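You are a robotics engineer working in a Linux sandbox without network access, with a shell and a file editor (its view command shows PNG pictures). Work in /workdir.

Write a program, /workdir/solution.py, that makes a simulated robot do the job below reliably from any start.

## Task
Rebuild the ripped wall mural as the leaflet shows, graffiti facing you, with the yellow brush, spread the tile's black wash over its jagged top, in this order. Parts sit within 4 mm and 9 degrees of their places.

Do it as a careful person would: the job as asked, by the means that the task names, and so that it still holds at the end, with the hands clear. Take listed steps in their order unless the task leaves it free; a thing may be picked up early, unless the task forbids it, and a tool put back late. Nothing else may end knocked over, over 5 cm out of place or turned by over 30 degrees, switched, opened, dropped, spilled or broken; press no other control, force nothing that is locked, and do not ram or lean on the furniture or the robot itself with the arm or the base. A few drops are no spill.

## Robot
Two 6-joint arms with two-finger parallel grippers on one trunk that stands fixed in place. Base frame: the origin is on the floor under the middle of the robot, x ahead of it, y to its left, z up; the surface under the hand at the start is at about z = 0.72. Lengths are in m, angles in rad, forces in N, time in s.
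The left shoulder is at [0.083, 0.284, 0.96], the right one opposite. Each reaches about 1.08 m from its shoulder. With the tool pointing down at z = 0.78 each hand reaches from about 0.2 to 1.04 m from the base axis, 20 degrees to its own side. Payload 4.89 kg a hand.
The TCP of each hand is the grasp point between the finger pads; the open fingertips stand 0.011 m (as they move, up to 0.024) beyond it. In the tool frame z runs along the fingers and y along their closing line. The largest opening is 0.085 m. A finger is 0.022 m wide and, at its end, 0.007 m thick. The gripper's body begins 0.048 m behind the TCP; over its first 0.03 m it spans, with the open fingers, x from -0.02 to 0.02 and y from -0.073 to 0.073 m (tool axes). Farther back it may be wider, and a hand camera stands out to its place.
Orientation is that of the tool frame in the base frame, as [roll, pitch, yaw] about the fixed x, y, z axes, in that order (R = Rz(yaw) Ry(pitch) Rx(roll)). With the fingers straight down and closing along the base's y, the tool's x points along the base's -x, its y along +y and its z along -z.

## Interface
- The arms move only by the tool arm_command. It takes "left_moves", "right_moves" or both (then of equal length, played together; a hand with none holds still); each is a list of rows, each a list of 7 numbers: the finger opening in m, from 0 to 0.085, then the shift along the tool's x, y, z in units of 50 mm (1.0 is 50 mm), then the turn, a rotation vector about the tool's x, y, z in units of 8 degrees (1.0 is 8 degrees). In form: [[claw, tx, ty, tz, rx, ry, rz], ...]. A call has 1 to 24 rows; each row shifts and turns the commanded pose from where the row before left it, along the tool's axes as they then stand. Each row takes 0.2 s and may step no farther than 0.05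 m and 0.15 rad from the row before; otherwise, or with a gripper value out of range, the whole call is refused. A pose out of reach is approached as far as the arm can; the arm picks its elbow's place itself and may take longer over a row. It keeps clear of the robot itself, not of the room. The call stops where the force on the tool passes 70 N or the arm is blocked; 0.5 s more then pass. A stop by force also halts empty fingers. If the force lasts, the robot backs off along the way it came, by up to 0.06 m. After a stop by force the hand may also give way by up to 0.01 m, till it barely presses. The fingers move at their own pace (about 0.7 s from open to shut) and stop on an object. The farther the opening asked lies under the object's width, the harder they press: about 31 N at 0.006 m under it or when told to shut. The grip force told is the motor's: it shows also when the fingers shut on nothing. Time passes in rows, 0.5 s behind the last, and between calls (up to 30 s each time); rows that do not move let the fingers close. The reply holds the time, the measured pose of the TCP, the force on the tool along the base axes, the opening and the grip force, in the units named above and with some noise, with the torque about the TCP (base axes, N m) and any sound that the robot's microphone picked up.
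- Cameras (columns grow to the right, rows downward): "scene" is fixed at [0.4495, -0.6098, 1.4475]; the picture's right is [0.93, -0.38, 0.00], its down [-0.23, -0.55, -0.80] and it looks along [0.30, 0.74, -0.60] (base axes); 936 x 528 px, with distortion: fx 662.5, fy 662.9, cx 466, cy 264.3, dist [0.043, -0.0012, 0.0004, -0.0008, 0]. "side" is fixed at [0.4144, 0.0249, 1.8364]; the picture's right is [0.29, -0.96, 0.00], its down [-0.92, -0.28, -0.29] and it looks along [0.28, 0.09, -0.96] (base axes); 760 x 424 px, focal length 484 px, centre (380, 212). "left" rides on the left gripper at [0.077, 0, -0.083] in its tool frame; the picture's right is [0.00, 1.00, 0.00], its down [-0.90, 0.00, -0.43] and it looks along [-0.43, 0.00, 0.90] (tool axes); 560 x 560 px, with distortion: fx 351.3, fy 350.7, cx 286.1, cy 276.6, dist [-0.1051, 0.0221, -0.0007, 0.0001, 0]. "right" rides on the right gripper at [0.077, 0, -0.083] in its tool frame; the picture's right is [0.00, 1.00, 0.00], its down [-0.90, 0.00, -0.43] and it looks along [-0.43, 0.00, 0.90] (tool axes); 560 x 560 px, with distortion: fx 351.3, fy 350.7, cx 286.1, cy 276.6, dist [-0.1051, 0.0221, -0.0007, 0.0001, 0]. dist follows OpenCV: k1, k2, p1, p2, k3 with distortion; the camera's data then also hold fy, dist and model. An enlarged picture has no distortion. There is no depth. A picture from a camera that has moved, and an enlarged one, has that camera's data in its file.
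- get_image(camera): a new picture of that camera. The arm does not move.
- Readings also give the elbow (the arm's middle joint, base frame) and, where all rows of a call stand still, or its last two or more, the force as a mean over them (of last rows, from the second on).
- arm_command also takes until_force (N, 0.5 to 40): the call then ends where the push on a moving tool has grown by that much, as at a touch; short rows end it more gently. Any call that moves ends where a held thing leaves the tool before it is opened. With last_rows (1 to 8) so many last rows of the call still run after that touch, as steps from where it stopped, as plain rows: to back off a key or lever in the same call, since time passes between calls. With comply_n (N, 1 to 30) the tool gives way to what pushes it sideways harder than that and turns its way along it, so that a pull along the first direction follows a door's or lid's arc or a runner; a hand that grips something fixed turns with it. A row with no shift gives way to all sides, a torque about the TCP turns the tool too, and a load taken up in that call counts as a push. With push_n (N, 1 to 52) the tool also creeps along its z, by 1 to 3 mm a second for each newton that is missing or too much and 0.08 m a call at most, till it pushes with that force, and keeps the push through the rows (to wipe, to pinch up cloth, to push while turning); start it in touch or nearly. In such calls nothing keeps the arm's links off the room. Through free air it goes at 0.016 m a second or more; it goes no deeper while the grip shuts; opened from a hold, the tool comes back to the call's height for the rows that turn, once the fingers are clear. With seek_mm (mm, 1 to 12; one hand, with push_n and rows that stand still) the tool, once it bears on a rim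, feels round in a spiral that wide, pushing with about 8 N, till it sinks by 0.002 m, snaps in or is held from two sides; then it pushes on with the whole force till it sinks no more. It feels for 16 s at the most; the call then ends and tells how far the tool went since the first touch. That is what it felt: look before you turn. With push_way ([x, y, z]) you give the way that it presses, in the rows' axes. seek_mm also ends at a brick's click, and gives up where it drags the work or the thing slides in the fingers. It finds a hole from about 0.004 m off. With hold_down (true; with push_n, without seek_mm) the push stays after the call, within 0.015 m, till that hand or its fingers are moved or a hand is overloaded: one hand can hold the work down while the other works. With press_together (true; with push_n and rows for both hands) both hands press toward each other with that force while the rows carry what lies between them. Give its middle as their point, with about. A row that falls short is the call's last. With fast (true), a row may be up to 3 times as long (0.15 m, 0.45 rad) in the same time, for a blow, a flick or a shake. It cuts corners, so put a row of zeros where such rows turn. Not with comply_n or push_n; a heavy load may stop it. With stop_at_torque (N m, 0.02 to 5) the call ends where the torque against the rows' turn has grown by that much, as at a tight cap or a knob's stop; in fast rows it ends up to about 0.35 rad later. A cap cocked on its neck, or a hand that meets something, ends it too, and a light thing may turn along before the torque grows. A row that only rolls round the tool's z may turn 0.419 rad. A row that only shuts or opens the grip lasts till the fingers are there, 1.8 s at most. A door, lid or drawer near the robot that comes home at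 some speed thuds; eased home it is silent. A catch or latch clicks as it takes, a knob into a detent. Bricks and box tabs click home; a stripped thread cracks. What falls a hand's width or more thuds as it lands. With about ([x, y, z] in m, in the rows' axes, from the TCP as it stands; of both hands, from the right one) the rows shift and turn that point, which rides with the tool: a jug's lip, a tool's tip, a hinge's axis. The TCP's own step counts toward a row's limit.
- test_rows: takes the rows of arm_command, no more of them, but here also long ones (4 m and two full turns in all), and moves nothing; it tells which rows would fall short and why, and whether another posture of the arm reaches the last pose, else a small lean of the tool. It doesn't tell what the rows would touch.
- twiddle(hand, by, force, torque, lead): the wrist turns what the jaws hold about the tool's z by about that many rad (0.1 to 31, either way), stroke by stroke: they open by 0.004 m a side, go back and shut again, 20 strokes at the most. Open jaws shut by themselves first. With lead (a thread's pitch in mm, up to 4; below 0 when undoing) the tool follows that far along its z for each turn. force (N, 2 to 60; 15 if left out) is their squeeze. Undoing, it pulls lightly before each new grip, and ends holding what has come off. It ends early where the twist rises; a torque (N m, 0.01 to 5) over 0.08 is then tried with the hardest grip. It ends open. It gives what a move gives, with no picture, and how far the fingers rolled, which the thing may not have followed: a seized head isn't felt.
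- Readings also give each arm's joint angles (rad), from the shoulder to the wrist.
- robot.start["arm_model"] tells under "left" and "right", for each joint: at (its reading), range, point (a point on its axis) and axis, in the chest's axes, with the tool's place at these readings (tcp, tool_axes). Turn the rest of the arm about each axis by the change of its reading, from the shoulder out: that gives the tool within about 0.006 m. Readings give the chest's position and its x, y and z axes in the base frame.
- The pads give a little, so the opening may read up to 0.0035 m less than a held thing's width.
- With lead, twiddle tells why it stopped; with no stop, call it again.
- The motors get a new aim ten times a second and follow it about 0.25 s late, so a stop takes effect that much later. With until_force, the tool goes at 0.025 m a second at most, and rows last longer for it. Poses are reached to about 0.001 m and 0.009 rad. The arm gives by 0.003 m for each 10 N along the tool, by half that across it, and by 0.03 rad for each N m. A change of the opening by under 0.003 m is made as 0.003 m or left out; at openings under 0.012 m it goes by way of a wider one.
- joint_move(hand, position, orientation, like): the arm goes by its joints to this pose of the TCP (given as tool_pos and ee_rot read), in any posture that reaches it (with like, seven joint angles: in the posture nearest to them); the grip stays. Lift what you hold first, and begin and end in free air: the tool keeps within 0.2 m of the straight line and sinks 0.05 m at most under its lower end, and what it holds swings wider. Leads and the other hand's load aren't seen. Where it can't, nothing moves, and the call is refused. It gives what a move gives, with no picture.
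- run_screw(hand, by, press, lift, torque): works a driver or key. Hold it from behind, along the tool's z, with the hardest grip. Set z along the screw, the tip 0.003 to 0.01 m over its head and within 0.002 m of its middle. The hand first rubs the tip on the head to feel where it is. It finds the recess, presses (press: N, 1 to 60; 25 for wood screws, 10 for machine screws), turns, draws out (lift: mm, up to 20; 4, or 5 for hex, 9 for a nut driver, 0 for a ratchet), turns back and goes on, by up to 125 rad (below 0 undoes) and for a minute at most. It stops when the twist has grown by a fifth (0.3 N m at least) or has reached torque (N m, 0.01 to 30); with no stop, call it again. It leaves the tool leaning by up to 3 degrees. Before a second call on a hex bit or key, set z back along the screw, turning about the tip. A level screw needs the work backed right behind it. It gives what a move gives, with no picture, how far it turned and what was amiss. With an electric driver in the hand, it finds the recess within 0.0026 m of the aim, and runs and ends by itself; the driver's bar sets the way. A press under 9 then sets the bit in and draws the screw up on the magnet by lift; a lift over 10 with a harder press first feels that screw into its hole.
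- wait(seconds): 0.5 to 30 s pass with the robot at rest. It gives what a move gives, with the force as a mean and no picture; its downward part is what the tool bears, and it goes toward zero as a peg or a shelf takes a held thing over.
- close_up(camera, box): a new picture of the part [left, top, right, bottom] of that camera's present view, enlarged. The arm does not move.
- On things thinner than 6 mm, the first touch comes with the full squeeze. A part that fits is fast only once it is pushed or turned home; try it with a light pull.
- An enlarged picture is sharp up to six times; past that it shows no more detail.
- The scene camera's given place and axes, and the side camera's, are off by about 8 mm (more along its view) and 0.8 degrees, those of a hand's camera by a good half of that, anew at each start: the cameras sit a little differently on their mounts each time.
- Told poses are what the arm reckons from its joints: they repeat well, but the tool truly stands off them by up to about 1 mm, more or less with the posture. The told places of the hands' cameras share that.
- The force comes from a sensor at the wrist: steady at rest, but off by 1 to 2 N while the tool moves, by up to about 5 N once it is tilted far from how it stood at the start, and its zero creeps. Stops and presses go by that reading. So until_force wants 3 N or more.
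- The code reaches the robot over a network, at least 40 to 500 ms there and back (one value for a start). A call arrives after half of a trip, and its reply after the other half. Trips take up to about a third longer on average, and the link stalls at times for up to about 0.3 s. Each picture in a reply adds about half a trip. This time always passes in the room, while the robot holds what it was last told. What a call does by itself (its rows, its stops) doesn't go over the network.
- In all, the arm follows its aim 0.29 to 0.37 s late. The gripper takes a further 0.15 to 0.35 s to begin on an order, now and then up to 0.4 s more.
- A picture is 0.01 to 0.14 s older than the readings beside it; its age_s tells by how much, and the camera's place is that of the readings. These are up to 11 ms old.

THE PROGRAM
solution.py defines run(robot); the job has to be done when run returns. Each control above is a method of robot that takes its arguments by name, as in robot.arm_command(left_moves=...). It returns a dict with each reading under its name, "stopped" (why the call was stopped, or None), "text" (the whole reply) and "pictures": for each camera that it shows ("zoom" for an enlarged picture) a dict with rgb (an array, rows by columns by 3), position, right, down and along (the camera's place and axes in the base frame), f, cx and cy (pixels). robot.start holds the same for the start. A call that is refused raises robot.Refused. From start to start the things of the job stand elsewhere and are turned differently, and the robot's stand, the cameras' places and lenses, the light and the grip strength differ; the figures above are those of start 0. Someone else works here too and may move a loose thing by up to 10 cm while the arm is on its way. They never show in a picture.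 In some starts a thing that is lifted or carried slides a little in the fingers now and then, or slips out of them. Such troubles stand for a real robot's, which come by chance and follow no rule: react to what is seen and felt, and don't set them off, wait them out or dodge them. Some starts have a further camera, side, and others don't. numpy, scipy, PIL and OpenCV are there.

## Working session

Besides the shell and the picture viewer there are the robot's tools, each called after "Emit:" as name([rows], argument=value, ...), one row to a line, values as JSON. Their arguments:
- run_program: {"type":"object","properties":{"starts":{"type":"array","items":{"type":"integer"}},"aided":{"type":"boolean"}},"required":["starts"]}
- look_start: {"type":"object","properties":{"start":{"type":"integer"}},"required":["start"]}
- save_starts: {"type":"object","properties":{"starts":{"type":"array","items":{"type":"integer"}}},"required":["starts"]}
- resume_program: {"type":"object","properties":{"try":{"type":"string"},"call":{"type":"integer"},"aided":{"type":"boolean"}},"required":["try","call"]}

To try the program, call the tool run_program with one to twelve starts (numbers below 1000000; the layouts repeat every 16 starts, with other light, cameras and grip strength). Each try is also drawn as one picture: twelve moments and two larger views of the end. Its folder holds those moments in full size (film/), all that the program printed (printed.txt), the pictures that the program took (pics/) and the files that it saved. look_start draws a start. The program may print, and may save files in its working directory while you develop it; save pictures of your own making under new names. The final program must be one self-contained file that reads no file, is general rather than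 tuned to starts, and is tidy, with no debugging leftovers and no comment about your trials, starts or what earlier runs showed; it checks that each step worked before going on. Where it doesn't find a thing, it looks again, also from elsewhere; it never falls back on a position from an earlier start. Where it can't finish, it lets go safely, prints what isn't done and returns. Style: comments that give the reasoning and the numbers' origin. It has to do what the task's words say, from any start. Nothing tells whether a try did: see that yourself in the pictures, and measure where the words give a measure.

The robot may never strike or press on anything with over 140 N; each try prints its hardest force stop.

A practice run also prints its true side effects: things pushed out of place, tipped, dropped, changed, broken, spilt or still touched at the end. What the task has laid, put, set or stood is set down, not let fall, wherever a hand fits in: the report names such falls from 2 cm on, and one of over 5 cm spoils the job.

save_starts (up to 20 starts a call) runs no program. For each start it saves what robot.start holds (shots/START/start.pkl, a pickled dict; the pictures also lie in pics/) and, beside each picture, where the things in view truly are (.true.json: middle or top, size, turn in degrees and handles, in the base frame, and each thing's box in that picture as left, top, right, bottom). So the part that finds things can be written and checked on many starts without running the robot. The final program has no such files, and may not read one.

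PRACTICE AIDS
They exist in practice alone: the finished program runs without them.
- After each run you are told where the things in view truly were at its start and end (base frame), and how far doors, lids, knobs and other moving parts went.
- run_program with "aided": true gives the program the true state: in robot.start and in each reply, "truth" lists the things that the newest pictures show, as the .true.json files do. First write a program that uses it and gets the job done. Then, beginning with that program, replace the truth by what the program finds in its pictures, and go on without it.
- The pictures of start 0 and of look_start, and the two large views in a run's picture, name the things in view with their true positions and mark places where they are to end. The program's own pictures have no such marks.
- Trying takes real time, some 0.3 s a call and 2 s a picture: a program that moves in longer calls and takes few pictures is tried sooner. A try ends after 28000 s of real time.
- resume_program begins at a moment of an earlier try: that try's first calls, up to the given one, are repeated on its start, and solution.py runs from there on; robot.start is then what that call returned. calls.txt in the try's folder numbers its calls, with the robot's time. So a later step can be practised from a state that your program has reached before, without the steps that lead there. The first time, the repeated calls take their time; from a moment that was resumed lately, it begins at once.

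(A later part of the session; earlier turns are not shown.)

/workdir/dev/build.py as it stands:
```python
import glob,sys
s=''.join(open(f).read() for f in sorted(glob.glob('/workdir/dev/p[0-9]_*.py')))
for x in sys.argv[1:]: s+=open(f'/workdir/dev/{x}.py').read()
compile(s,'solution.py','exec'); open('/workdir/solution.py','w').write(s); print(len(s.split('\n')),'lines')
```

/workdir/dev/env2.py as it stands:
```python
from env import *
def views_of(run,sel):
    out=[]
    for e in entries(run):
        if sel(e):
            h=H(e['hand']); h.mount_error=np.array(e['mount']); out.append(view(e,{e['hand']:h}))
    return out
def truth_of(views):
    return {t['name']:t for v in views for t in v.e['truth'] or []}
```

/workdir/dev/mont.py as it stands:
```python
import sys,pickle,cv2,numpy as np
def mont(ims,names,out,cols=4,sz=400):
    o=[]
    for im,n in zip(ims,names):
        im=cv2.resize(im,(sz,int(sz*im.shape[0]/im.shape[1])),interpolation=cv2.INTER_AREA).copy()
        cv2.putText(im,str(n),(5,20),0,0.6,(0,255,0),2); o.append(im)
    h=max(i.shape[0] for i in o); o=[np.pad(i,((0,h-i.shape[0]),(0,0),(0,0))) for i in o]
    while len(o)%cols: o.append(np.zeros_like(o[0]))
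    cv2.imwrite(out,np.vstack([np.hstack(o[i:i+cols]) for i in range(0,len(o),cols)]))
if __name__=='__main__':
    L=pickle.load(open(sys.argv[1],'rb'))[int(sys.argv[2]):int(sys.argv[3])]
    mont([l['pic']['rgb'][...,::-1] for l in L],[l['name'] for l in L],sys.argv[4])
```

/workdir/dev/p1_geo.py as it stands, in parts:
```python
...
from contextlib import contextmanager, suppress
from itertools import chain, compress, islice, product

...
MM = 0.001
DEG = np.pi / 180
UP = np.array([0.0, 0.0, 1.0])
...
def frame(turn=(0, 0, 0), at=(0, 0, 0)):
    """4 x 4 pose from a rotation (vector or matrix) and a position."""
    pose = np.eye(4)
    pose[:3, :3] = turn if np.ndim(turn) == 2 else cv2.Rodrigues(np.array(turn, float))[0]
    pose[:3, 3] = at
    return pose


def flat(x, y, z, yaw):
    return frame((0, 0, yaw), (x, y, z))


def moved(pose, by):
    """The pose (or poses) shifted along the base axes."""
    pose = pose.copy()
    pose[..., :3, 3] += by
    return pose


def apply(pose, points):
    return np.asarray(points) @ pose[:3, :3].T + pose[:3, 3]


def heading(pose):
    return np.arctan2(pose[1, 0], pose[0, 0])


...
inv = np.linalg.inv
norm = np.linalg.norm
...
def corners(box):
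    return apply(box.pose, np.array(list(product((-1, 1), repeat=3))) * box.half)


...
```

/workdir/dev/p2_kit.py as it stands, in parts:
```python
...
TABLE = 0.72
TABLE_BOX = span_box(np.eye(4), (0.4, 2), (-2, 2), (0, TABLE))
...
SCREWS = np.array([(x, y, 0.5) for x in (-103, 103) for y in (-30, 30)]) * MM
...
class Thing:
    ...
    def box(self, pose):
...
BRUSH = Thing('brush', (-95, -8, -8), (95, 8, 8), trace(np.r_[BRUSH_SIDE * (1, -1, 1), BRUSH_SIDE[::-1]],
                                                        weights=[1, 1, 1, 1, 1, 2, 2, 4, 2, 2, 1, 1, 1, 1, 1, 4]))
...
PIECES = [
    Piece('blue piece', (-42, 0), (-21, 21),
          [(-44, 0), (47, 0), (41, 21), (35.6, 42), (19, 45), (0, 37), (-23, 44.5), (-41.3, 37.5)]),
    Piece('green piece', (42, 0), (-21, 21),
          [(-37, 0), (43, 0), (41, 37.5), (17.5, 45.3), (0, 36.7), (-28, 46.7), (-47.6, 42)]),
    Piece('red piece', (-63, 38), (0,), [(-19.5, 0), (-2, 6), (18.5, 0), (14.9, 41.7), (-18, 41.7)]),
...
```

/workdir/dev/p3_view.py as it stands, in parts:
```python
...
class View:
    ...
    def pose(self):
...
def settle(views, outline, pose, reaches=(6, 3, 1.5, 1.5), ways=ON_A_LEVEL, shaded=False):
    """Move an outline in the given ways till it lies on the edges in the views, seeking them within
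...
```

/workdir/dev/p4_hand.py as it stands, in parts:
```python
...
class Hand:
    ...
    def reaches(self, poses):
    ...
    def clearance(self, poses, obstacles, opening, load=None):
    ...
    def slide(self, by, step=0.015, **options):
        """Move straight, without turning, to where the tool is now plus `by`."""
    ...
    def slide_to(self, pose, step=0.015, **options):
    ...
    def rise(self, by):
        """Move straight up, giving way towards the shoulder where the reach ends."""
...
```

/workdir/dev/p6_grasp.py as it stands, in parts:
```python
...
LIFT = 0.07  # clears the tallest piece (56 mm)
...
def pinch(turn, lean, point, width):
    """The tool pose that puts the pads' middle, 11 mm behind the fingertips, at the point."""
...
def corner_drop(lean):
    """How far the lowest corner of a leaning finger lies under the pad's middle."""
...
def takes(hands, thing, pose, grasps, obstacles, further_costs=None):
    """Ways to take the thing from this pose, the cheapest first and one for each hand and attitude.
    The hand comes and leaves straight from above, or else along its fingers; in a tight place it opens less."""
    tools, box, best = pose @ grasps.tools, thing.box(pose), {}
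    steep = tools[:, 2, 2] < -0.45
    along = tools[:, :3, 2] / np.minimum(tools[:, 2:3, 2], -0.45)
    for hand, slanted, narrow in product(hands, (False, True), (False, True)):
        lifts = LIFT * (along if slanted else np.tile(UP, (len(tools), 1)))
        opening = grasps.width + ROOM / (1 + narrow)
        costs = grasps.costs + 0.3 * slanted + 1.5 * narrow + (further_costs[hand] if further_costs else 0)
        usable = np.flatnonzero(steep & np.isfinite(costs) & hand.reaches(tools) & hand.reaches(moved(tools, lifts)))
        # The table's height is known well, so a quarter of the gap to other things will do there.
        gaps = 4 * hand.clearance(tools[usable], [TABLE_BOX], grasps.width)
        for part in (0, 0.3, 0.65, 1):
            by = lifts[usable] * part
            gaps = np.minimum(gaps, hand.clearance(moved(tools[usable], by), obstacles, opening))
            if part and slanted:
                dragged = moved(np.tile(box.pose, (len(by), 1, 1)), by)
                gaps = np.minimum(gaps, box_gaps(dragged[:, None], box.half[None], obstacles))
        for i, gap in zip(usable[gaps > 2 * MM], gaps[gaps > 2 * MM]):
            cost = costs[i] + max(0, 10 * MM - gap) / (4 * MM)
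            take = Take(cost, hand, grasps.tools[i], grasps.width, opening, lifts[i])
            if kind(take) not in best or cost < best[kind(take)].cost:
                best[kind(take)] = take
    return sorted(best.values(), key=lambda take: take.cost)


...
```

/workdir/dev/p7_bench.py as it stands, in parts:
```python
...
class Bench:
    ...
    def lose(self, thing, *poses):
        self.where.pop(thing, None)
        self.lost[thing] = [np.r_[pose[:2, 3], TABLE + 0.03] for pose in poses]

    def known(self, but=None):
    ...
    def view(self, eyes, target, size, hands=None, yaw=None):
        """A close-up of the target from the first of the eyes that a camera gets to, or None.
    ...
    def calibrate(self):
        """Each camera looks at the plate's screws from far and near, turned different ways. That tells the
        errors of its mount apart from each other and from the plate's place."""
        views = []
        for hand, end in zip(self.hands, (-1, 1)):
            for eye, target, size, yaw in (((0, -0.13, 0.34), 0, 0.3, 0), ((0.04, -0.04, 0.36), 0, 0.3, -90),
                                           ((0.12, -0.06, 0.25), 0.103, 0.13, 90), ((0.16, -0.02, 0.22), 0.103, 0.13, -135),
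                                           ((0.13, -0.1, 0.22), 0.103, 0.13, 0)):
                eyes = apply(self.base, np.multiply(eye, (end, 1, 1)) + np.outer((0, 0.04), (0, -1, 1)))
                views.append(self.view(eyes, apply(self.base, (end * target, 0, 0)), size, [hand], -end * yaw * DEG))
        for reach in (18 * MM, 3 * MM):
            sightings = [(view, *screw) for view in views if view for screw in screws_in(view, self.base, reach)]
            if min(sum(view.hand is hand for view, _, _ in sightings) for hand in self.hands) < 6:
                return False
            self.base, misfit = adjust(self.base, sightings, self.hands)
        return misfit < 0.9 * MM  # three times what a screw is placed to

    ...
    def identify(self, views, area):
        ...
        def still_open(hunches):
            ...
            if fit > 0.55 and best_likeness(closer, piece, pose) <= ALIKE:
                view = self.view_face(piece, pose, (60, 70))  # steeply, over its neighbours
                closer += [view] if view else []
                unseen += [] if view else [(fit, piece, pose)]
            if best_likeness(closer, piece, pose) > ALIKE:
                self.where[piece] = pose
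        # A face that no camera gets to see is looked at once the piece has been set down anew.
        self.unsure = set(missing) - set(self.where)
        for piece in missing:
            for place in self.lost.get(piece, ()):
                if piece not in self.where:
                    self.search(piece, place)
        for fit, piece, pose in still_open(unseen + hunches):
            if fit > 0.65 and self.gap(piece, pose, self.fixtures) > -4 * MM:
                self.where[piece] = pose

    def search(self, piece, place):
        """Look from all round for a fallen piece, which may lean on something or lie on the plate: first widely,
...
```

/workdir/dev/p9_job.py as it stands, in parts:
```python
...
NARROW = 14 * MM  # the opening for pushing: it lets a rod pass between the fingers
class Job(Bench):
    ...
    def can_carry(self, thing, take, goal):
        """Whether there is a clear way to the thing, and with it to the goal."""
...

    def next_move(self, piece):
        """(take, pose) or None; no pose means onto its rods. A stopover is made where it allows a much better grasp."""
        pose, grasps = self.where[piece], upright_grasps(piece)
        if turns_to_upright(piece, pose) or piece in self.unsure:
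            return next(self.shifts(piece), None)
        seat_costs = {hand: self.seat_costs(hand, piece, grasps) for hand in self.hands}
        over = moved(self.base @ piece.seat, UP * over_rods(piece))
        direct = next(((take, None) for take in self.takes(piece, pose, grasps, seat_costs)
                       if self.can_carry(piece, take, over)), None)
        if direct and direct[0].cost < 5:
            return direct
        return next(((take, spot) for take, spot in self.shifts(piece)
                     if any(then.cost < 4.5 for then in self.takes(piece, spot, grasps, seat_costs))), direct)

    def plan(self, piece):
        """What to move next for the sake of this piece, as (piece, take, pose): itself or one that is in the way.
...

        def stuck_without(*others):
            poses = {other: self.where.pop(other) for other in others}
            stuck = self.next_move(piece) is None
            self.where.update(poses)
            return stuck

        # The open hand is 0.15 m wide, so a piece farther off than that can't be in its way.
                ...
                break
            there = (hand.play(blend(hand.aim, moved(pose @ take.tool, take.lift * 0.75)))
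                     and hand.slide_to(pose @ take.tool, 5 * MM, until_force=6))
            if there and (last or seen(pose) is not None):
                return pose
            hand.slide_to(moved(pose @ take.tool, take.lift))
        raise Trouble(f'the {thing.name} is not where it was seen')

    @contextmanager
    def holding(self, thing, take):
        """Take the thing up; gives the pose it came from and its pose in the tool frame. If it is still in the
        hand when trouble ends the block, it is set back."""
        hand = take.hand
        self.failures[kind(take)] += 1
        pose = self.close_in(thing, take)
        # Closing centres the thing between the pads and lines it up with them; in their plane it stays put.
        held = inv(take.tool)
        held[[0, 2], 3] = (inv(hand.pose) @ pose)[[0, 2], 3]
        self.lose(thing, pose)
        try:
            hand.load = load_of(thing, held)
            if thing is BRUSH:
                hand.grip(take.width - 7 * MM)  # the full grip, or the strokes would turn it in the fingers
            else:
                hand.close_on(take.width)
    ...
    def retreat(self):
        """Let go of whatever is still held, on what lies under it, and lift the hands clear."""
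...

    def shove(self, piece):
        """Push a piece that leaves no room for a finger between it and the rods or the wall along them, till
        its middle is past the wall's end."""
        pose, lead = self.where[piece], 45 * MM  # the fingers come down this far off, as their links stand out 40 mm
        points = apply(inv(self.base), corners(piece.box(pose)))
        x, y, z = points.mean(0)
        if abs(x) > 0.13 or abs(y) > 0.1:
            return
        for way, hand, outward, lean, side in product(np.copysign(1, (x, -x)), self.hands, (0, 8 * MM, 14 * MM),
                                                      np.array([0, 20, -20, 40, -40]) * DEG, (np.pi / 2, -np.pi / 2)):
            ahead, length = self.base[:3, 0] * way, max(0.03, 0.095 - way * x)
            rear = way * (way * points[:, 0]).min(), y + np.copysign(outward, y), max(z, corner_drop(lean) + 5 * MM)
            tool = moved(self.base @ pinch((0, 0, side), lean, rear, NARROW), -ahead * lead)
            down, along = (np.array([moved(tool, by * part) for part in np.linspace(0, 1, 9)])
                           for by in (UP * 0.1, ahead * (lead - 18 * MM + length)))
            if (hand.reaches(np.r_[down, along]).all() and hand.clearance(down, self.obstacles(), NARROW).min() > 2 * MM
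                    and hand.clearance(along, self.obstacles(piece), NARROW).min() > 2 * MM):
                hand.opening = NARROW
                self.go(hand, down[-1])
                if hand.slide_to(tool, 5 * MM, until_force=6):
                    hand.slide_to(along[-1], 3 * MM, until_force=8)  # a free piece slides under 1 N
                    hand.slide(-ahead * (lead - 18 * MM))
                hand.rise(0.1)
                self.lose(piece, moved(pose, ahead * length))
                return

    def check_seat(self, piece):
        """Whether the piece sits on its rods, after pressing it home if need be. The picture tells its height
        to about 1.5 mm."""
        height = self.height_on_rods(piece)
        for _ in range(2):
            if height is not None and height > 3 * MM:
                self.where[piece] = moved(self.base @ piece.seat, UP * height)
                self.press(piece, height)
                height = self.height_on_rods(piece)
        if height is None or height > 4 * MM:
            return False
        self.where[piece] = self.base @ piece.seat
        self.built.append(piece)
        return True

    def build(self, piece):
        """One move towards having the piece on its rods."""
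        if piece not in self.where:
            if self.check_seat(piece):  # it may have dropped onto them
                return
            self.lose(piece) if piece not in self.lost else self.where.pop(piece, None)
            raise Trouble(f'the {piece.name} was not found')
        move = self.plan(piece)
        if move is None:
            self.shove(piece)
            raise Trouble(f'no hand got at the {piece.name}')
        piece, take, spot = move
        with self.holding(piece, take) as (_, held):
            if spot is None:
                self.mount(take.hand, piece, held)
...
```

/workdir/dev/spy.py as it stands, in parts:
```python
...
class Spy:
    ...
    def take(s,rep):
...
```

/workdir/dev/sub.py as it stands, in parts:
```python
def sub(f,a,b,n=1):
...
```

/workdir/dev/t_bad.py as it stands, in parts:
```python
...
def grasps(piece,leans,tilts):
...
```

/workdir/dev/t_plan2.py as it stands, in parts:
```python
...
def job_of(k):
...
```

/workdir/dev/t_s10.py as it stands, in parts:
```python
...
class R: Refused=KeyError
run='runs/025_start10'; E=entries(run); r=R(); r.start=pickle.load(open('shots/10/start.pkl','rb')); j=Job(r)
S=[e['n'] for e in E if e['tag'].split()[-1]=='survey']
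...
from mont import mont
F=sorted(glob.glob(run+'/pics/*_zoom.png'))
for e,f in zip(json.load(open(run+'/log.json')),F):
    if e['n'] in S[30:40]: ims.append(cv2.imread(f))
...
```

View /workdir/pics/m.png

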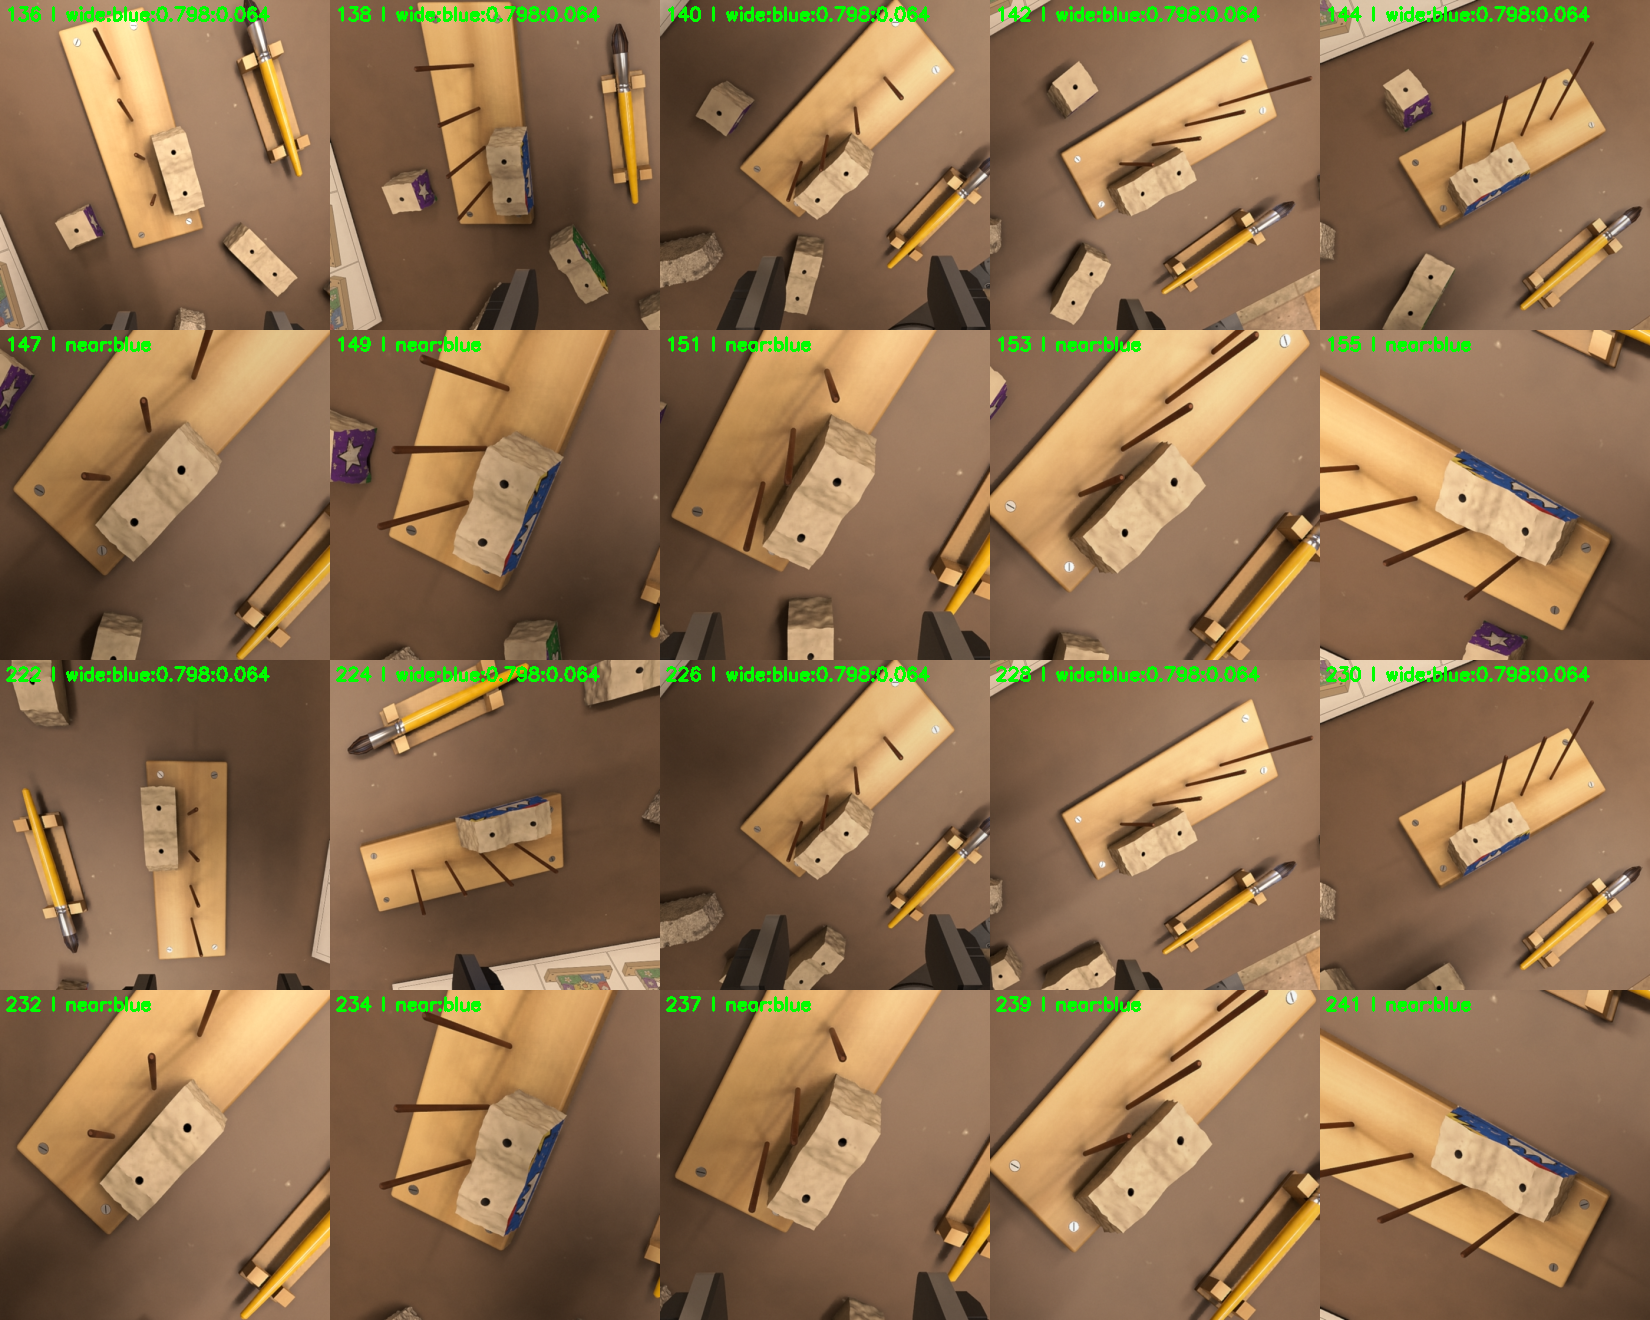

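```bash
cd /workdir && cat dev/data.py | head -20; sed -i "s#run='runs/025_start10'#run='025_start10'#; s#F=sorted(glob.glob(run+'/pics/\*_zoom.png'))#F=sorted(glob.glob('runs/'+run+'/pics/*_zoom.png'),key=lambda f:int(os.path.basename(f).split('_')[0]))#; s#open(run+'/log.json')#open('runs/'+run+'/log.json')#" dev/t_s10.py && python3 dev/t_s10.py
```

```text
import json,glob,os,sys,cv2,numpy as np
sys.path.insert(0,'/workdir/dev')
from mont import mont
RUNS={0:'012_start0',1:'012_start1',**{k:f'013_start{k}' for k in (2,3,4,5,7,8)},**{k:f'015_start{k}' for k in (6,9,10,11,12,13,14,15)}}
TN={'blue':'blue wall piece','green':'green wall piece','red':'red wall piece','purple':'purple wall piece','yellow':'yellow wall piece','small':'small wall piece','top':'jagged wall top'}
TOFF={'blue':1.4,'green':-2,'red':-.4,'purple':0,'yellow':-.5,'small':-1,'top':1.4}
def entries(k):
    run='/workdir/runs/'+RUNS.get(k,k)
    L=json.load(open(run+'/log.json')); F=sorted(glob.glob(run+'/pics/*_zoom.png'),key=lambda f:int(os.path.basename(f).split('_')[0]))
    assert len(L)==len(F)
    for e,f in zip(L,F): e['file']=f
    return L
def picture(e):
    p=json.load(open(e['file'][:-3]+'json')); p=dict(p.get('camera_data',p)); p['rgb']=cv2.imread(e['file'])[...,::-1]; return p
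[30, 32, 34, 36, 39, 41, 43, 45, 47, 49, 86, 88, 90, 92, 96, 98, 100, 102, 104, 106, 134, 136, 138, 140, 145, 147, 149, 151, 153, 155, 222, 224, 226, 228, 233, 235, 237, 239, 241, 243, 281, 283, 285, 287, 292, 294, 296, 298, 300, 302]
{'name': 'green wall piece', 'centre': [0.928, 0.102, 0.737], 'size': [0.092, 0.034, 0.048], 'yaw': -74.0, 'tilt': 90, 'foot_top_z': [0.72, 0.754]}
0.75 [0.641 0.396 0.743] [0. 0. 1.] gap known -34 fix 30
0.74 [0.642 0.391 0.743] [0. 0. 1.] gap known -34 fix 30
0.57 [0.926 0.103 0.737] [0. 1. 0.] gap known 30 fix -13
0.51 [0.638 0.399 0.737] [ 0. -1.  0.] gap known -34 fix 30
0.48 [ 0.644 -0.44   0.759] [1.  0.  0.2] gap known 30 fix -22
0.46 [0.627 0.285 0.743] [0. 0. 1.] gap known -34 fix 30
0.46 [ 0.986 -0.05   0.764] [-1.   0.  -0.1] gap known 30 fix -30
0.45 [0.635 0.289 0.743] [-0.  0. -1.] gap known -34 fix 30
[0.945 0.036 0.661] [1.22  0.046 0.987] 36
[1.    0.036 0.72 ] [1.125 0.046 0.795] 0
[0.945 0.046 0.661] [1.22  0.056 0.987] 36
[1.    0.046 0.72 ] [1.125 0.056 0.795] 0
[0.945 0.056 0.661] [1.22  0.066 0.987] 36
[1.    0.056 0.72 ] [1.125 0.066 0.795] 0
[0.945 0.066 0.661] [1.22  0.076 0.987] 36
[1.    0.066 0.72 ] [1.125 0.076 0.795] 0
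[0.945 0.076 0.661] [1.22  0.086 0.987] 36
[1.    0.076 0.72 ] [1.125 0.086 0.795] 0
[0.955 0.086 0.661] [1.23  0.096 0.987] 36
[1.01  0.086 0.72 ] [1.125 0.096 0.795] 0
[0.955 0.096 0.661] [1.23  0.106 0.987] 36
[1.01  0.096 0.72 ] [1.125 0.106 0.795] 0
[0.955 0.106 0.661] [1.23  0.116 0.987] 36
[1.01  0.106 0.72 ] [1.125 0.116 0.795] 0
[0.955 0.116 0.661] [1.23  0.126 0.987] 36
[1.01  0.116 0.72 ] [1.125 0.126 0.795] 0
[0.955 0.126 0.661] [1.23  0.136 0.987] 36
[1.01  0.126 0.72 ] [1.125 0.136 0.795] 0
[0.955 0.136 0.661] [1.23  0.146 0.987] 36
[1.01  0.136 0.72 ] [1.125 0.146 0.795] 0
[0.955 0.146 0.661] [1.23  0.156 0.987] 36
[1.01  0.146 0.72 ] [1.125 0.156 0.795] 0
```

View /workdir/pics/m.png

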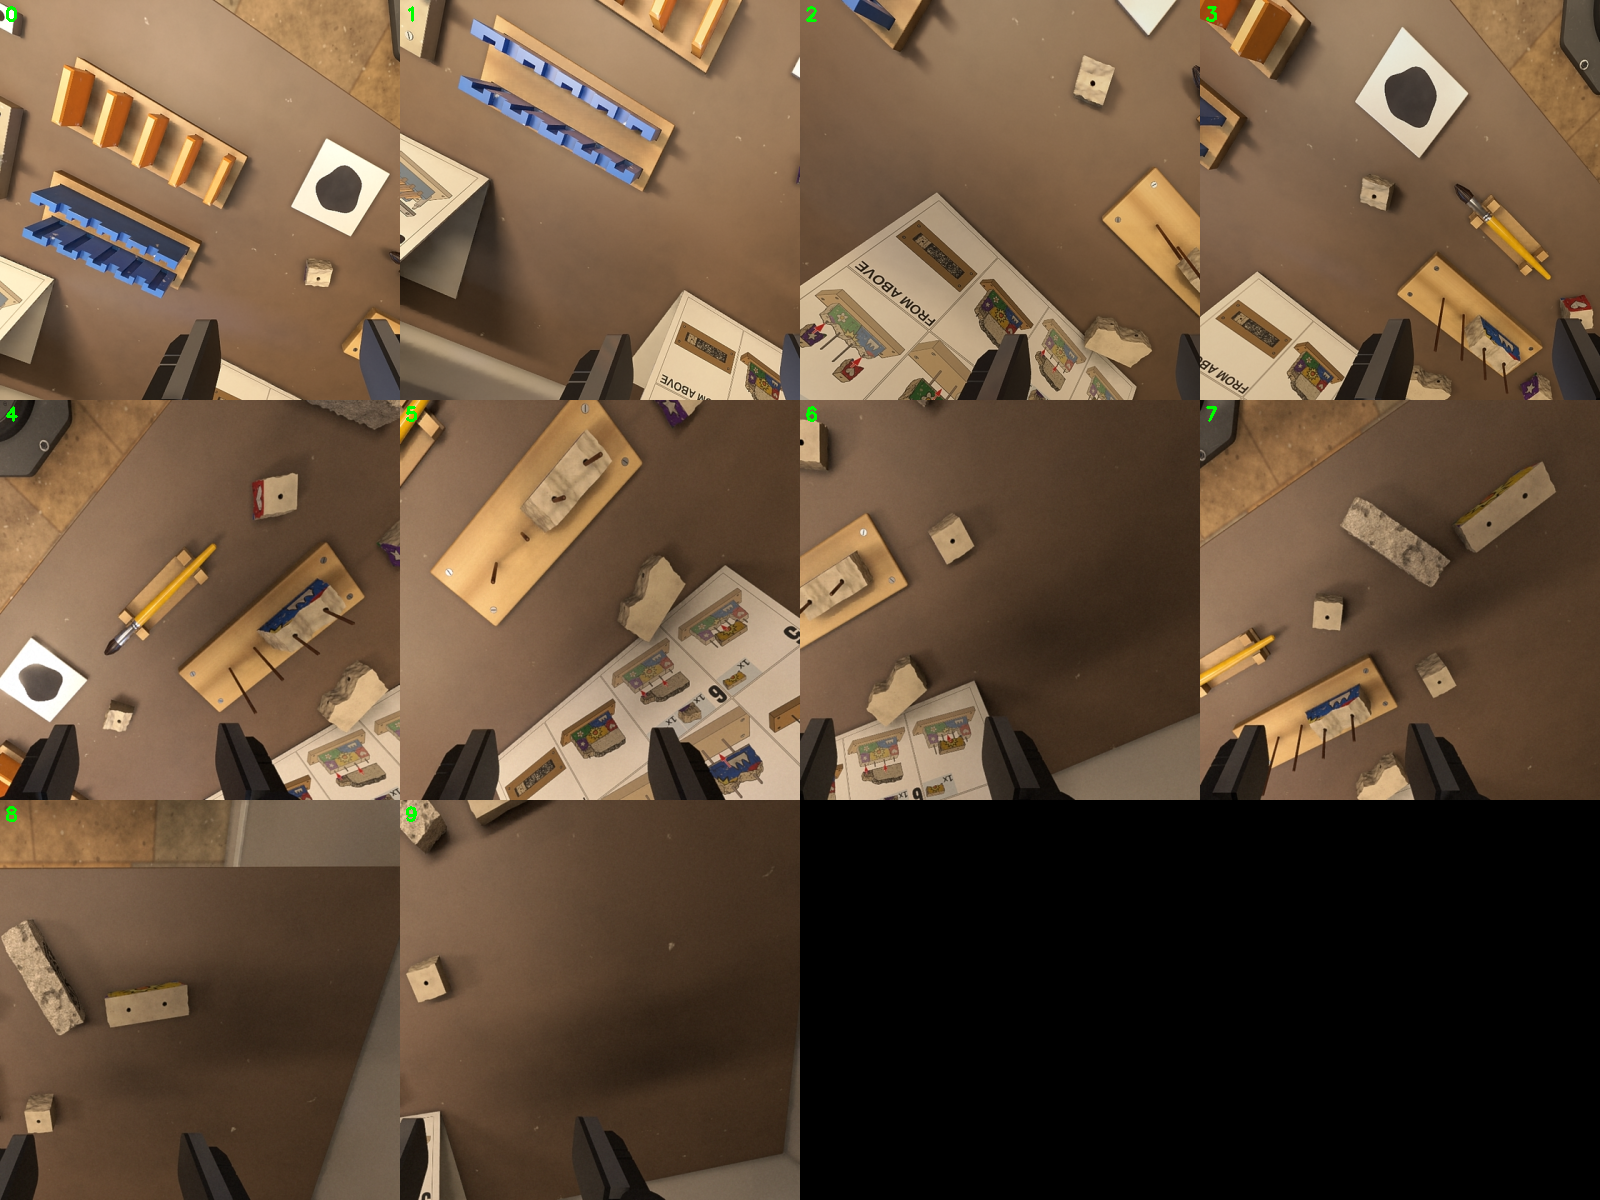

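```bash
cd /workdir/dev && cat sub.py && python3 - <<'E'
from sub import sub
sub('p7_bench.py','''        for piece in missing:
            for place in self.lost.get(piece, ()):
                if piece not in self.where:
                    self.search(piece, place)
''','''        for piece in set(missing) & set(self.lost):
            hunch = [apply(pose, piece.middle) for fit, which, pose in still_open(hunches) if which is piece and fit > 0.5]
            for place in self.lost[piece] + hunch[:1]:
                if piece not in self.where:
                    self.search(piece, place)
''')
sub('p6_grasp.py','''        costs = grasps.costs + 0.3 * slanted + 1.5 * narrow + (further_costs[hand] if further_costs else 0)
''','''        costs = grasps.costs + grazing + 0.3 * slanted + 1.5 * narrow + (further_costs[hand] if further_costs else 0)
''')
sub('p6_grasp.py','''    along = tools[:, :3, 2] / np.minimum(tools[:, 2:3, 2], -0.45)
''','''    grazing = 12 * np.maximum(0, -0.65 - tools[:, 2, 0])  # leaning 40 degrees its way, the camera hardly sees the top
    along = tools[:, :3, 2] / np.minimum(tools[:, 2:3, 2], -0.45)
''')
sub('p9_job.py','''            self.lose(piece) if piece not in self.lost else self.where.pop(piece, None)
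''','''            self.lose(piece)
''')
sub('p7_bench.py','''        self.lost[thing] = [np.r_[pose[:2, 3], TABLE + 0.03] for pose in poses]
''','''        self.lost[thing] = [np.r_[pose[:2, 3], TABLE + 0.03] for pose in poses] or self.lost.get(thing, [])
''')
E
cat t_shove.py; cat t_mc2.py; cat t_block.py
```

```text
def sub(f,a,b,n=1):
    f='/workdir/dev/'+f; s=open(f).read(); assert s.count(a)>=1,(f,a); open(f,'w').write(s.replace(a,b) if n==0 else s.replace(a,b,n))
from t_plan2 import *
class Done(Exception): pass
for k,name,x,y,yaw,z in ((7,'blue',-44,-32,0,0),(9,'blue',-34,-27,9,0),(9,'green',0,-27,0,0),(9,'yellow',10,36,0,0),(3,'top',-10,-36,0,0),(3,'red',-40,-36,0,0),(3,'small',40,36,0,0)):
    j=job_of(k); p=BY[name]; j.built=PIECES[:PIECES.index(p)]
    for q in j.built: j.where[q]=j.base@q.seat
    j.where[p]=j.base@flat(x*MM,y*MM,z,yaw*DEG); j.unsure={p}; out=[]
    def go(hand,goal): out.append((hand.side,(apply(inv(j.base),goal[:3,3])*1000).round(),goal[:3,2].round(2))); raise Done
    j.go=go; t0=time.process_time(); m=j.plan(p)
    if m is None:
        try: j.shove(p)
        except Done: pass
        j.where[p]=j.base@flat(np.copysign(0.095,x)-p.middle[0],y*MM,z,yaw*DEG); m=j.plan(p); out.append('then')
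    print(k,name,out,m and (m[0].name,round(m[1].cost,1),m[1].width),'%.0fs'%(time.process_time()-t0))
from t_plan2 import *
seed=int(sys.argv[1]); rng=np.random.default_rng(seed); bad=0; n=0; others=0
for k in map(int,sys.argv[2:]):
    j=job_of(k); W0=dict(j.where)
    far=[q for q in PIECES if norm(W0[q][:2,3]-(0.083,0.284*np.sign(W0[q][1,3])))>0.8]
    for q0 in far:
        for rep in range(8):
            i=rng.integers(7); p=PIECES[i]
            j.where=dict(W0); j.built=PIECES[:i]; j.where.pop(q0)
            for q in j.built: j.where[q]=j.base@q.seat
            for _ in range(100):
                pose=flat(*(W0[q0][:2,3]+rng.uniform(-.025,.025,2)),TABLE,rng.uniform(0,2*np.pi))
                if j.gap(p,pose,j.obstacles(p))>0.02: break
            else: continue
            j.where[p]=pose; o=''; n+=1; t0=time.process_time()
            try:
                for _ in range(5):
                    q,take,spot=j.plan(p); o+=f"{KEY[q][:3]}{take.hand.side[0]}{take.cost:.1f}w{take.width*1000:.0f} "
                    others+=q is not p
                    if spot is None: break
                    j.where[q]=spot
                else: raise Trouble('endless')
            except Trouble as e:
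                bad+=1; print('BAD',k,KEY[p],pose[:2,3].round(3),round(heading(pose)/DEG),'base',j.base[:2,3].round(2),o,e,'gap known %.0f clutter %.0f'%(j.gap(p,pose,j.known(p))*1000,j.gap(p,pose,j.clutter)*1000),'free takes',len(takes(j.hands,p,pose,upright_grasps(p),[])),flush=True)
print(bad,'of',n,'others',others)
from t_plan2 import *
def go(j,p):
    o=''; t0=time.process_time()
    try:
        for _ in range(6):
            q,take,spot=j.plan(p); o+=f"{KEY[q][:3]} {take.hand.side[0]}{take.cost:.1f}w{take.width*1000:.0f} {'' if spot is None else (spot[:2,3].round(2),spot[2,:3].round(1))} | "
            if spot is None: break
            j.where[q]=spot
        else: o+='ENDLESS'
    except Trouble as e: o+=str(e).upper()
    print(o,'%.0fs'%(time.process_time()-t0),flush=True)
if __name__=='__main__':
    j=job_of(14); j.built=PIECES[:3]
    for q in j.built: j.where[q]=j.base@q.seat
    j.where[BY['purple']]=flat(0.923,0.383,0.72,-12*DEG); go(j,BY['purple'])
    for k in (0,3,7,9,11):
        j=job_of(k); j.where[BY['top']]=j.where[BY['blue']]@frame(at=(0,0.042,0)); go(j,BY['blue'])
```

```bash
cd /workdir/dev && python3 - <<'E'
from sub import sub
sub('p7_bench.py','''        for piece in set(missing) & set(self.lost):
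            hunch = [apply(pose, piece.middle) for fit, which, pose in still_open(hunches) if which is piece and fit > 0.5]
            for place in self.lost[piece] + hunch[:1]:
                if piece not in self.where:
                    self.search(piece, place)
        for fit, piece, pose in still_open(unseen + hunches):
            if fit > 0.65 and self.gap(piece, pose, self.fixtures) > -4 * MM:
                self.where[piece] = pose
''','''        for piece in missing:
            for place in self.lost.get(piece, ()):
                if piece not in self.where:
                    self.search(piece, place)
        for fit, piece, pose in still_open(unseen + hunches):
            if fit > 0.65 and self.gap(piece, pose, self.fixtures) > -4 * MM:
                self.where[piece] = pose
        for _, piece, pose in islice(still_open(hunches), 2):
            self.search(piece, apply(pose, piece.middle))
''')
s=open('p9_job.py').read()
a=s.index('    def shove(self, piece):'); b=s.index('    def check_seat')
s=s[:a]+'''    def pusher(self, piece, by):
        """(hand, from, to): tool poses between which the fingertips push the piece along, or None."""
        way, points = by / norm(by), corners(piece.box(self.where[piece]))
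        middle, parts = points.mean(0), np.linspace(0, 1, 9)
        for hand, aside, lean, side in product(self.hands, (0, 0.01, -0.01), np.array([0, 20, -20, 40, -40]) * DEG,
                                               np.arctan2(way[1], way[0]) + np.array([1, -1, 0, 2]) * np.pi / 2):
            # The fingers come down 45 mm behind it, as their links stand out 40 mm. Their tips stand out 15 mm.
            point = middle + way * (((points - middle) @ way).min() - 45 * MM) + np.cross(UP, way) * aside
            point[2] = max(point[2], points[:, 2].min() + corner_drop(lean) + 5 * MM)
            tool = pinch((0, 0, side), lean, point, NARROW)
            down, along = (np.array([moved(tool, whole * part) for part in parts])
                           for whole in (UP * 0.1, by + way * 30 * MM))
            if (hand.reaches(np.r_[down, along]).all()
                    and hand.clearance(down, self.obstacles(), NARROW).min() > 2 * MM
                    and hand.clearance(along, self.obstacles(piece) + [TABLE_BOX], NARROW).min() > 2 * MM):
                return hand, tool, along[-1]
        return None

    def shove(self, piece):
        """Push a piece that leaves the fingers no room to where it does, by the shortest clear way."""
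        pose, obstacles = self.where[piece], self.obstacles(piece)
        tight = min(0, self.gap(piece, pose, obstacles)) - 3 * MM
        for length, turn in product((0.04, 0.08, 0.13), np.arange(8) * np.pi / 4):
            by = length * (self.base @ frame((0, 0, turn)))[:3, 0]
            gap = min(self.gap(piece, moved(pose, by * part), obstacles) for part in np.linspace(0, 1, 14))
            if gap < tight or pose[0, 3] + by[0] < self.front + 0.07 or not (push := self.pusher(piece, by)):
                continue
            with self.supposing({piece: moved(pose, by)}):
                if self.next_move(piece) is None:
                    continue
            hand, start, end = push
            hand.opening = NARROW
            self.go(hand, moved(start, UP * 0.1))
            if hand.slide_to(start, 5 * MM, until_force=6):
                hand.slide_to(end, 3 * MM, until_force=8)  # a free piece slides under 1 N
                hand.slide(-by / length * 30 * MM)
            hand.rise(0.1)
            self.lose(piece, moved(pose, by))
            return

'''+s[b:]
open('p9_job.py','w').write(s)
sub('p9_job.py','''        def stuck_without(*others):
            poses = {other: self.where.pop(other) for other in others}
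            stuck = self.next_move(piece) is None
            self.where.update(poses)
            return stuck
''','''        def stuck_without(*others):
            with self.supposing(dict.fromkeys(others)):
                return self.next_move(piece) is None
''')
sub('p9_job.py','''    def next_move(self, piece):''','''    @contextmanager
    def supposing(self, poses):
        """Plan as if these things stood so; None takes one away."""
        real = self.where
        self.where = {thing: pose for thing, pose in {**real, **poses}.items() if pose is not None}
        yield
        self.where = real

    def next_move(self, piece):''')
E
cat > t_shove.py <<'E'
from t_plan2 import *
class Done(Exception): pass
def trial(j,p,name):
    out=[]
    def go(hand,goal): out.append((hand.side,(apply(inv(j.base),goal[:3,3])*1000).round(),goal[:3,2].round(2),goal[:3,1].round(1))); raise Done
    pu=j.pusher
    def pusher(piece,by): j.by=by; return pu(piece,by)
    j.pusher=pusher
    j.go=go; t0=time.process_time(); m=j.plan(p)
    if m is None:
        try: j.shove(p); out.append('NO SHOVE')
        except Done: out.append(('by',(j.by*1000).round()))
    print(name,out,m and (m[0].name,round(m[1].cost,1),m[1].width),'%.0fs'%(time.process_time()-t0),flush=True)
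j=job_of(10); p=BY['green']; j.built=PIECES[:1]; j.where[PIECES[0]]=j.base@PIECES[0].seat; j.unsure={p}
j.where[p]=flat(0.928,0.102,0.737,-74*DEG)@frame((np.pi/2,0,0))@frame(at=-p.middle); trial(j,p,'leaflet')
for k,name,x,y,yaw,z in ((7,'blue',-44,-32,0,0),(9,'blue',-34,-27,9,0),(9,'green',0,-27,0,0),(9,'yellow',10,36,0,0),(3,'top',-10,-36,0,0),(3,'red',-40,-36,0,0),(3,'small',40,36,0,0)):
    j=job_of(k); p=BY[name]; j.built=PIECES[:PIECES.index(p)]
    for q in j.built: j.where[q]=j.base@q.seat
    j.where[p]=j.base@flat(x*MM,y*MM,z,yaw*DEG); j.unsure={p}; trial(j,p,(k,name))
E
cd .. && python3 dev/t_shove.py
```

```text
leaflet [] ('green piece', np.float64(2.7), np.float64(0.04136101694915255)) 0s
(7, 'blue') [('left', array([ 48., -37., 135.]), array([ 0.34, -0.  , -0.94]), array([-0., -1.,  0.])), ('by', array([ 0., 40.,  0.]))] None 10s
(9, 'blue') [('left', array([ 60., -31., 135.]), array([ 0.34,  0.  , -0.94]), array([ 0., -1.,  0.])), ('by', array([-0., 40.,  0.]))] None 10s
(9, 'green') [('left', array([-93., -42., 136.]), array([ 0.34,  0.  , -0.94]), array([ 0., -1.,  0.])), ('by', array([  0., -80.,   0.]))] None 16s
(9, 'yellow') [('left', array([-83.,  46., 135.]), array([ 0.,  0., -1.]), array([-0.,  1.,  0.])), ('by', array([  0., -80.,   0.]))] None 30s
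(3, 'top') [('left', array([-114.,  -41.,  141.]), array([ 0.34, -0.  , -0.94]), array([0., 1., 0.])), ('by', array([ -0., -80.,   0.]))] None 27s
(3, 'red') [] ('red piece', np.float64(0.5), np.float64(0.038)) 0s
(3, 'small') [('left', array([-24.,  46., 130.]), array([ 0., -0., -1.]), array([0., 1., 0.])), ('by', array([ -0., -80.,   0.]))] None 3s
```

```bash
cd /workdir && python3 dev/build.py && awk 'length>120{print FILENAME": "FNR": "length": "$0}' dev/p[0-9]_*.py; python3 - <<'E'
import ast,re
s=open('/workdir/solution.py').read(); t=ast.parse(s)
names=set()
for n in ast.walk(t):
    if isinstance(n,(ast.FunctionDef,ast.ClassDef)): names.add(n.name)
    if isinstance(n,ast.Name) and isinstance(n.ctx,ast.Store): names.add(n.id)
    if isinstance(n,ast.Attribute) and isinstance(n.ctx,ast.Store): names.add(n.attr)
    if isinstance(n,ast.alias): names.add(n.asname or n.name)
    if isinstance(n,ast.arg): names.add(n.arg)
for n in sorted(names):
    if len(re.findall(r'\b'+re.escape(n)+r'\b',s))<2: print('unused',n)
E
```

```text
1832 lines
dev/p5_find.py: 14: 122:                 pose, fit = settle(views, outline, flat(*spot[:2, 3], TABLE, heading(spot) + turn) @ moved(rest, -middle))
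dev/p7_bench.py: 115: 124:                                            ((0.12, -0.06, 0.25), 0.103, 0.13, 90), ((0.16, -0.02, 0.22), 0.103, 0.13, -135),
dev/p9_job.py: 338: 128:             if take.hand.reaches((self.home @ take.tool)[None])[0] and self.can_carry(BRUSH, take, moved(self.home, UP * LIFT)):
dev/p9_job.py: 397: 132:         print(f'Gave up: {trouble}. Not done:', ', '.join(left + ['the wash'] * (not job.painter.done)) or 'putting the brush back')
unused chain
```

```bash
cd /workdir/dev && python3 - <<'E'
from sub import sub
sub('p1_geo.py','from itertools import chain, compress','from itertools import compress')
sub('p5_find.py','''                pose, fit = settle(views, outline, flat(*spot[:2, 3], TABLE, heading(spot) + turn) @ moved(rest, -middle))
                found.append((fit, pose))
''','''                pose = flat(*spot[:2, 3], TABLE, heading(spot) + turn) @ moved(rest, -middle)
                found.append(settle(views, outline, pose)[::-1])
''')
sub('p7_bench.py','''            for eye, target, size, yaw in (((0, -0.13, 0.34), 0, 0.3, 0), ((0.04, -0.04, 0.36), 0, 0.3, -90),
                                           ((0.12, -0.06, 0.25), 0.103, 0.13, 90), ((0.16, -0.02, 0.22), 0.103, 0.13, -135),
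                                           ((0.13, -0.1, 0.22), 0.103, 0.13, 0)):
                eyes = apply(self.base, np.multiply(eye, (end, 1, 1)) + np.outer((0, 0.04), (0, -1, 1)))
                views.append(self.view(eyes, apply(self.base, (end * target, 0, 0)), size, [hand], -end * yaw * DEG))
''','''            middle, pair = (apply(self.base, (end * x, 0, 0)) for x in (0, SCREWS[-1, 0]))
            for eye, target, size, yaw in (((0, -0.13, 0.34), middle, 0.3, 0), ((0.04, -0.04, 0.36), middle, 0.3, -90),
                                           ((0.12, -0.06, 0.25), pair, 0.13, 90),
                                           ((0.16, -0.02, 0.22), pair, 0.13, -135), ((0.13, -0.1, 0.22), pair, 0.13, 0)):
                eyes = apply(self.base, np.multiply(eye, (end, 1, 1)) + np.outer((0, 0.04), (0, -1, 1)))
                views.append(self.view(eyes, target, size, [hand], -end * yaw * DEG))
''')
sub('p7_bench.py','''            for eye, target, size, yaw in (((0, -0.13, 0.34), middle, 0.3, 0), ((0.04, -0.04, 0.36), middle, 0.3, -90),
                                           ((0.12, -0.06, 0.25), pair, 0.13, 90),
                                           ((0.16, -0.02, 0.22), pair, 0.13, -135), ((0.13, -0.1, 0.22), pair, 0.13, 0)):
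''','''            looks = [((0, -0.13, 0.34), middle, 0.3, 0), ((0.04, -0.04, 0.36), middle, 0.3, -90),
                     ((0.12, -0.06, 0.25), pair, 0.13, 90), ((0.16, -0.02, 0.22), pair, 0.13, -135),
                     ((0.13, -0.1, 0.22), pair, 0.13, 0)]
            for eye, target, size, yaw in looks:
''')
sub('p9_job.py','''            if take.hand.reaches((self.home @ take.tool)[None])[0] and self.can_carry(BRUSH, take, moved(self.home, UP * LIFT)):
''','''            if (take.hand.reaches((self.home @ take.tool)[None])[0]
                    and self.can_carry(BRUSH, take, moved(self.home, UP * LIFT))):
''')
sub('p9_job.py','''        print(f'Gave up: {trouble}. Not done:', ', '.join(left + ['the wash'] * (not job.painter.done)) or 'putting the brush back')
        job.retreat()
''','''        left.append('laying the brush back' if job.painter.done else 'the wash')
        print(f'Gave up, as {trouble}. Not done: {", ".join(left)}.')
        with suppress(Trouble):
            job.retreat()
''')
E
cd .. && python3 dev/build.py spy && awk 'length>120{print FILENAME": "FNR": "length": "$0}' dev/p[0-9]_*.py
```

```text
1906 lines
```

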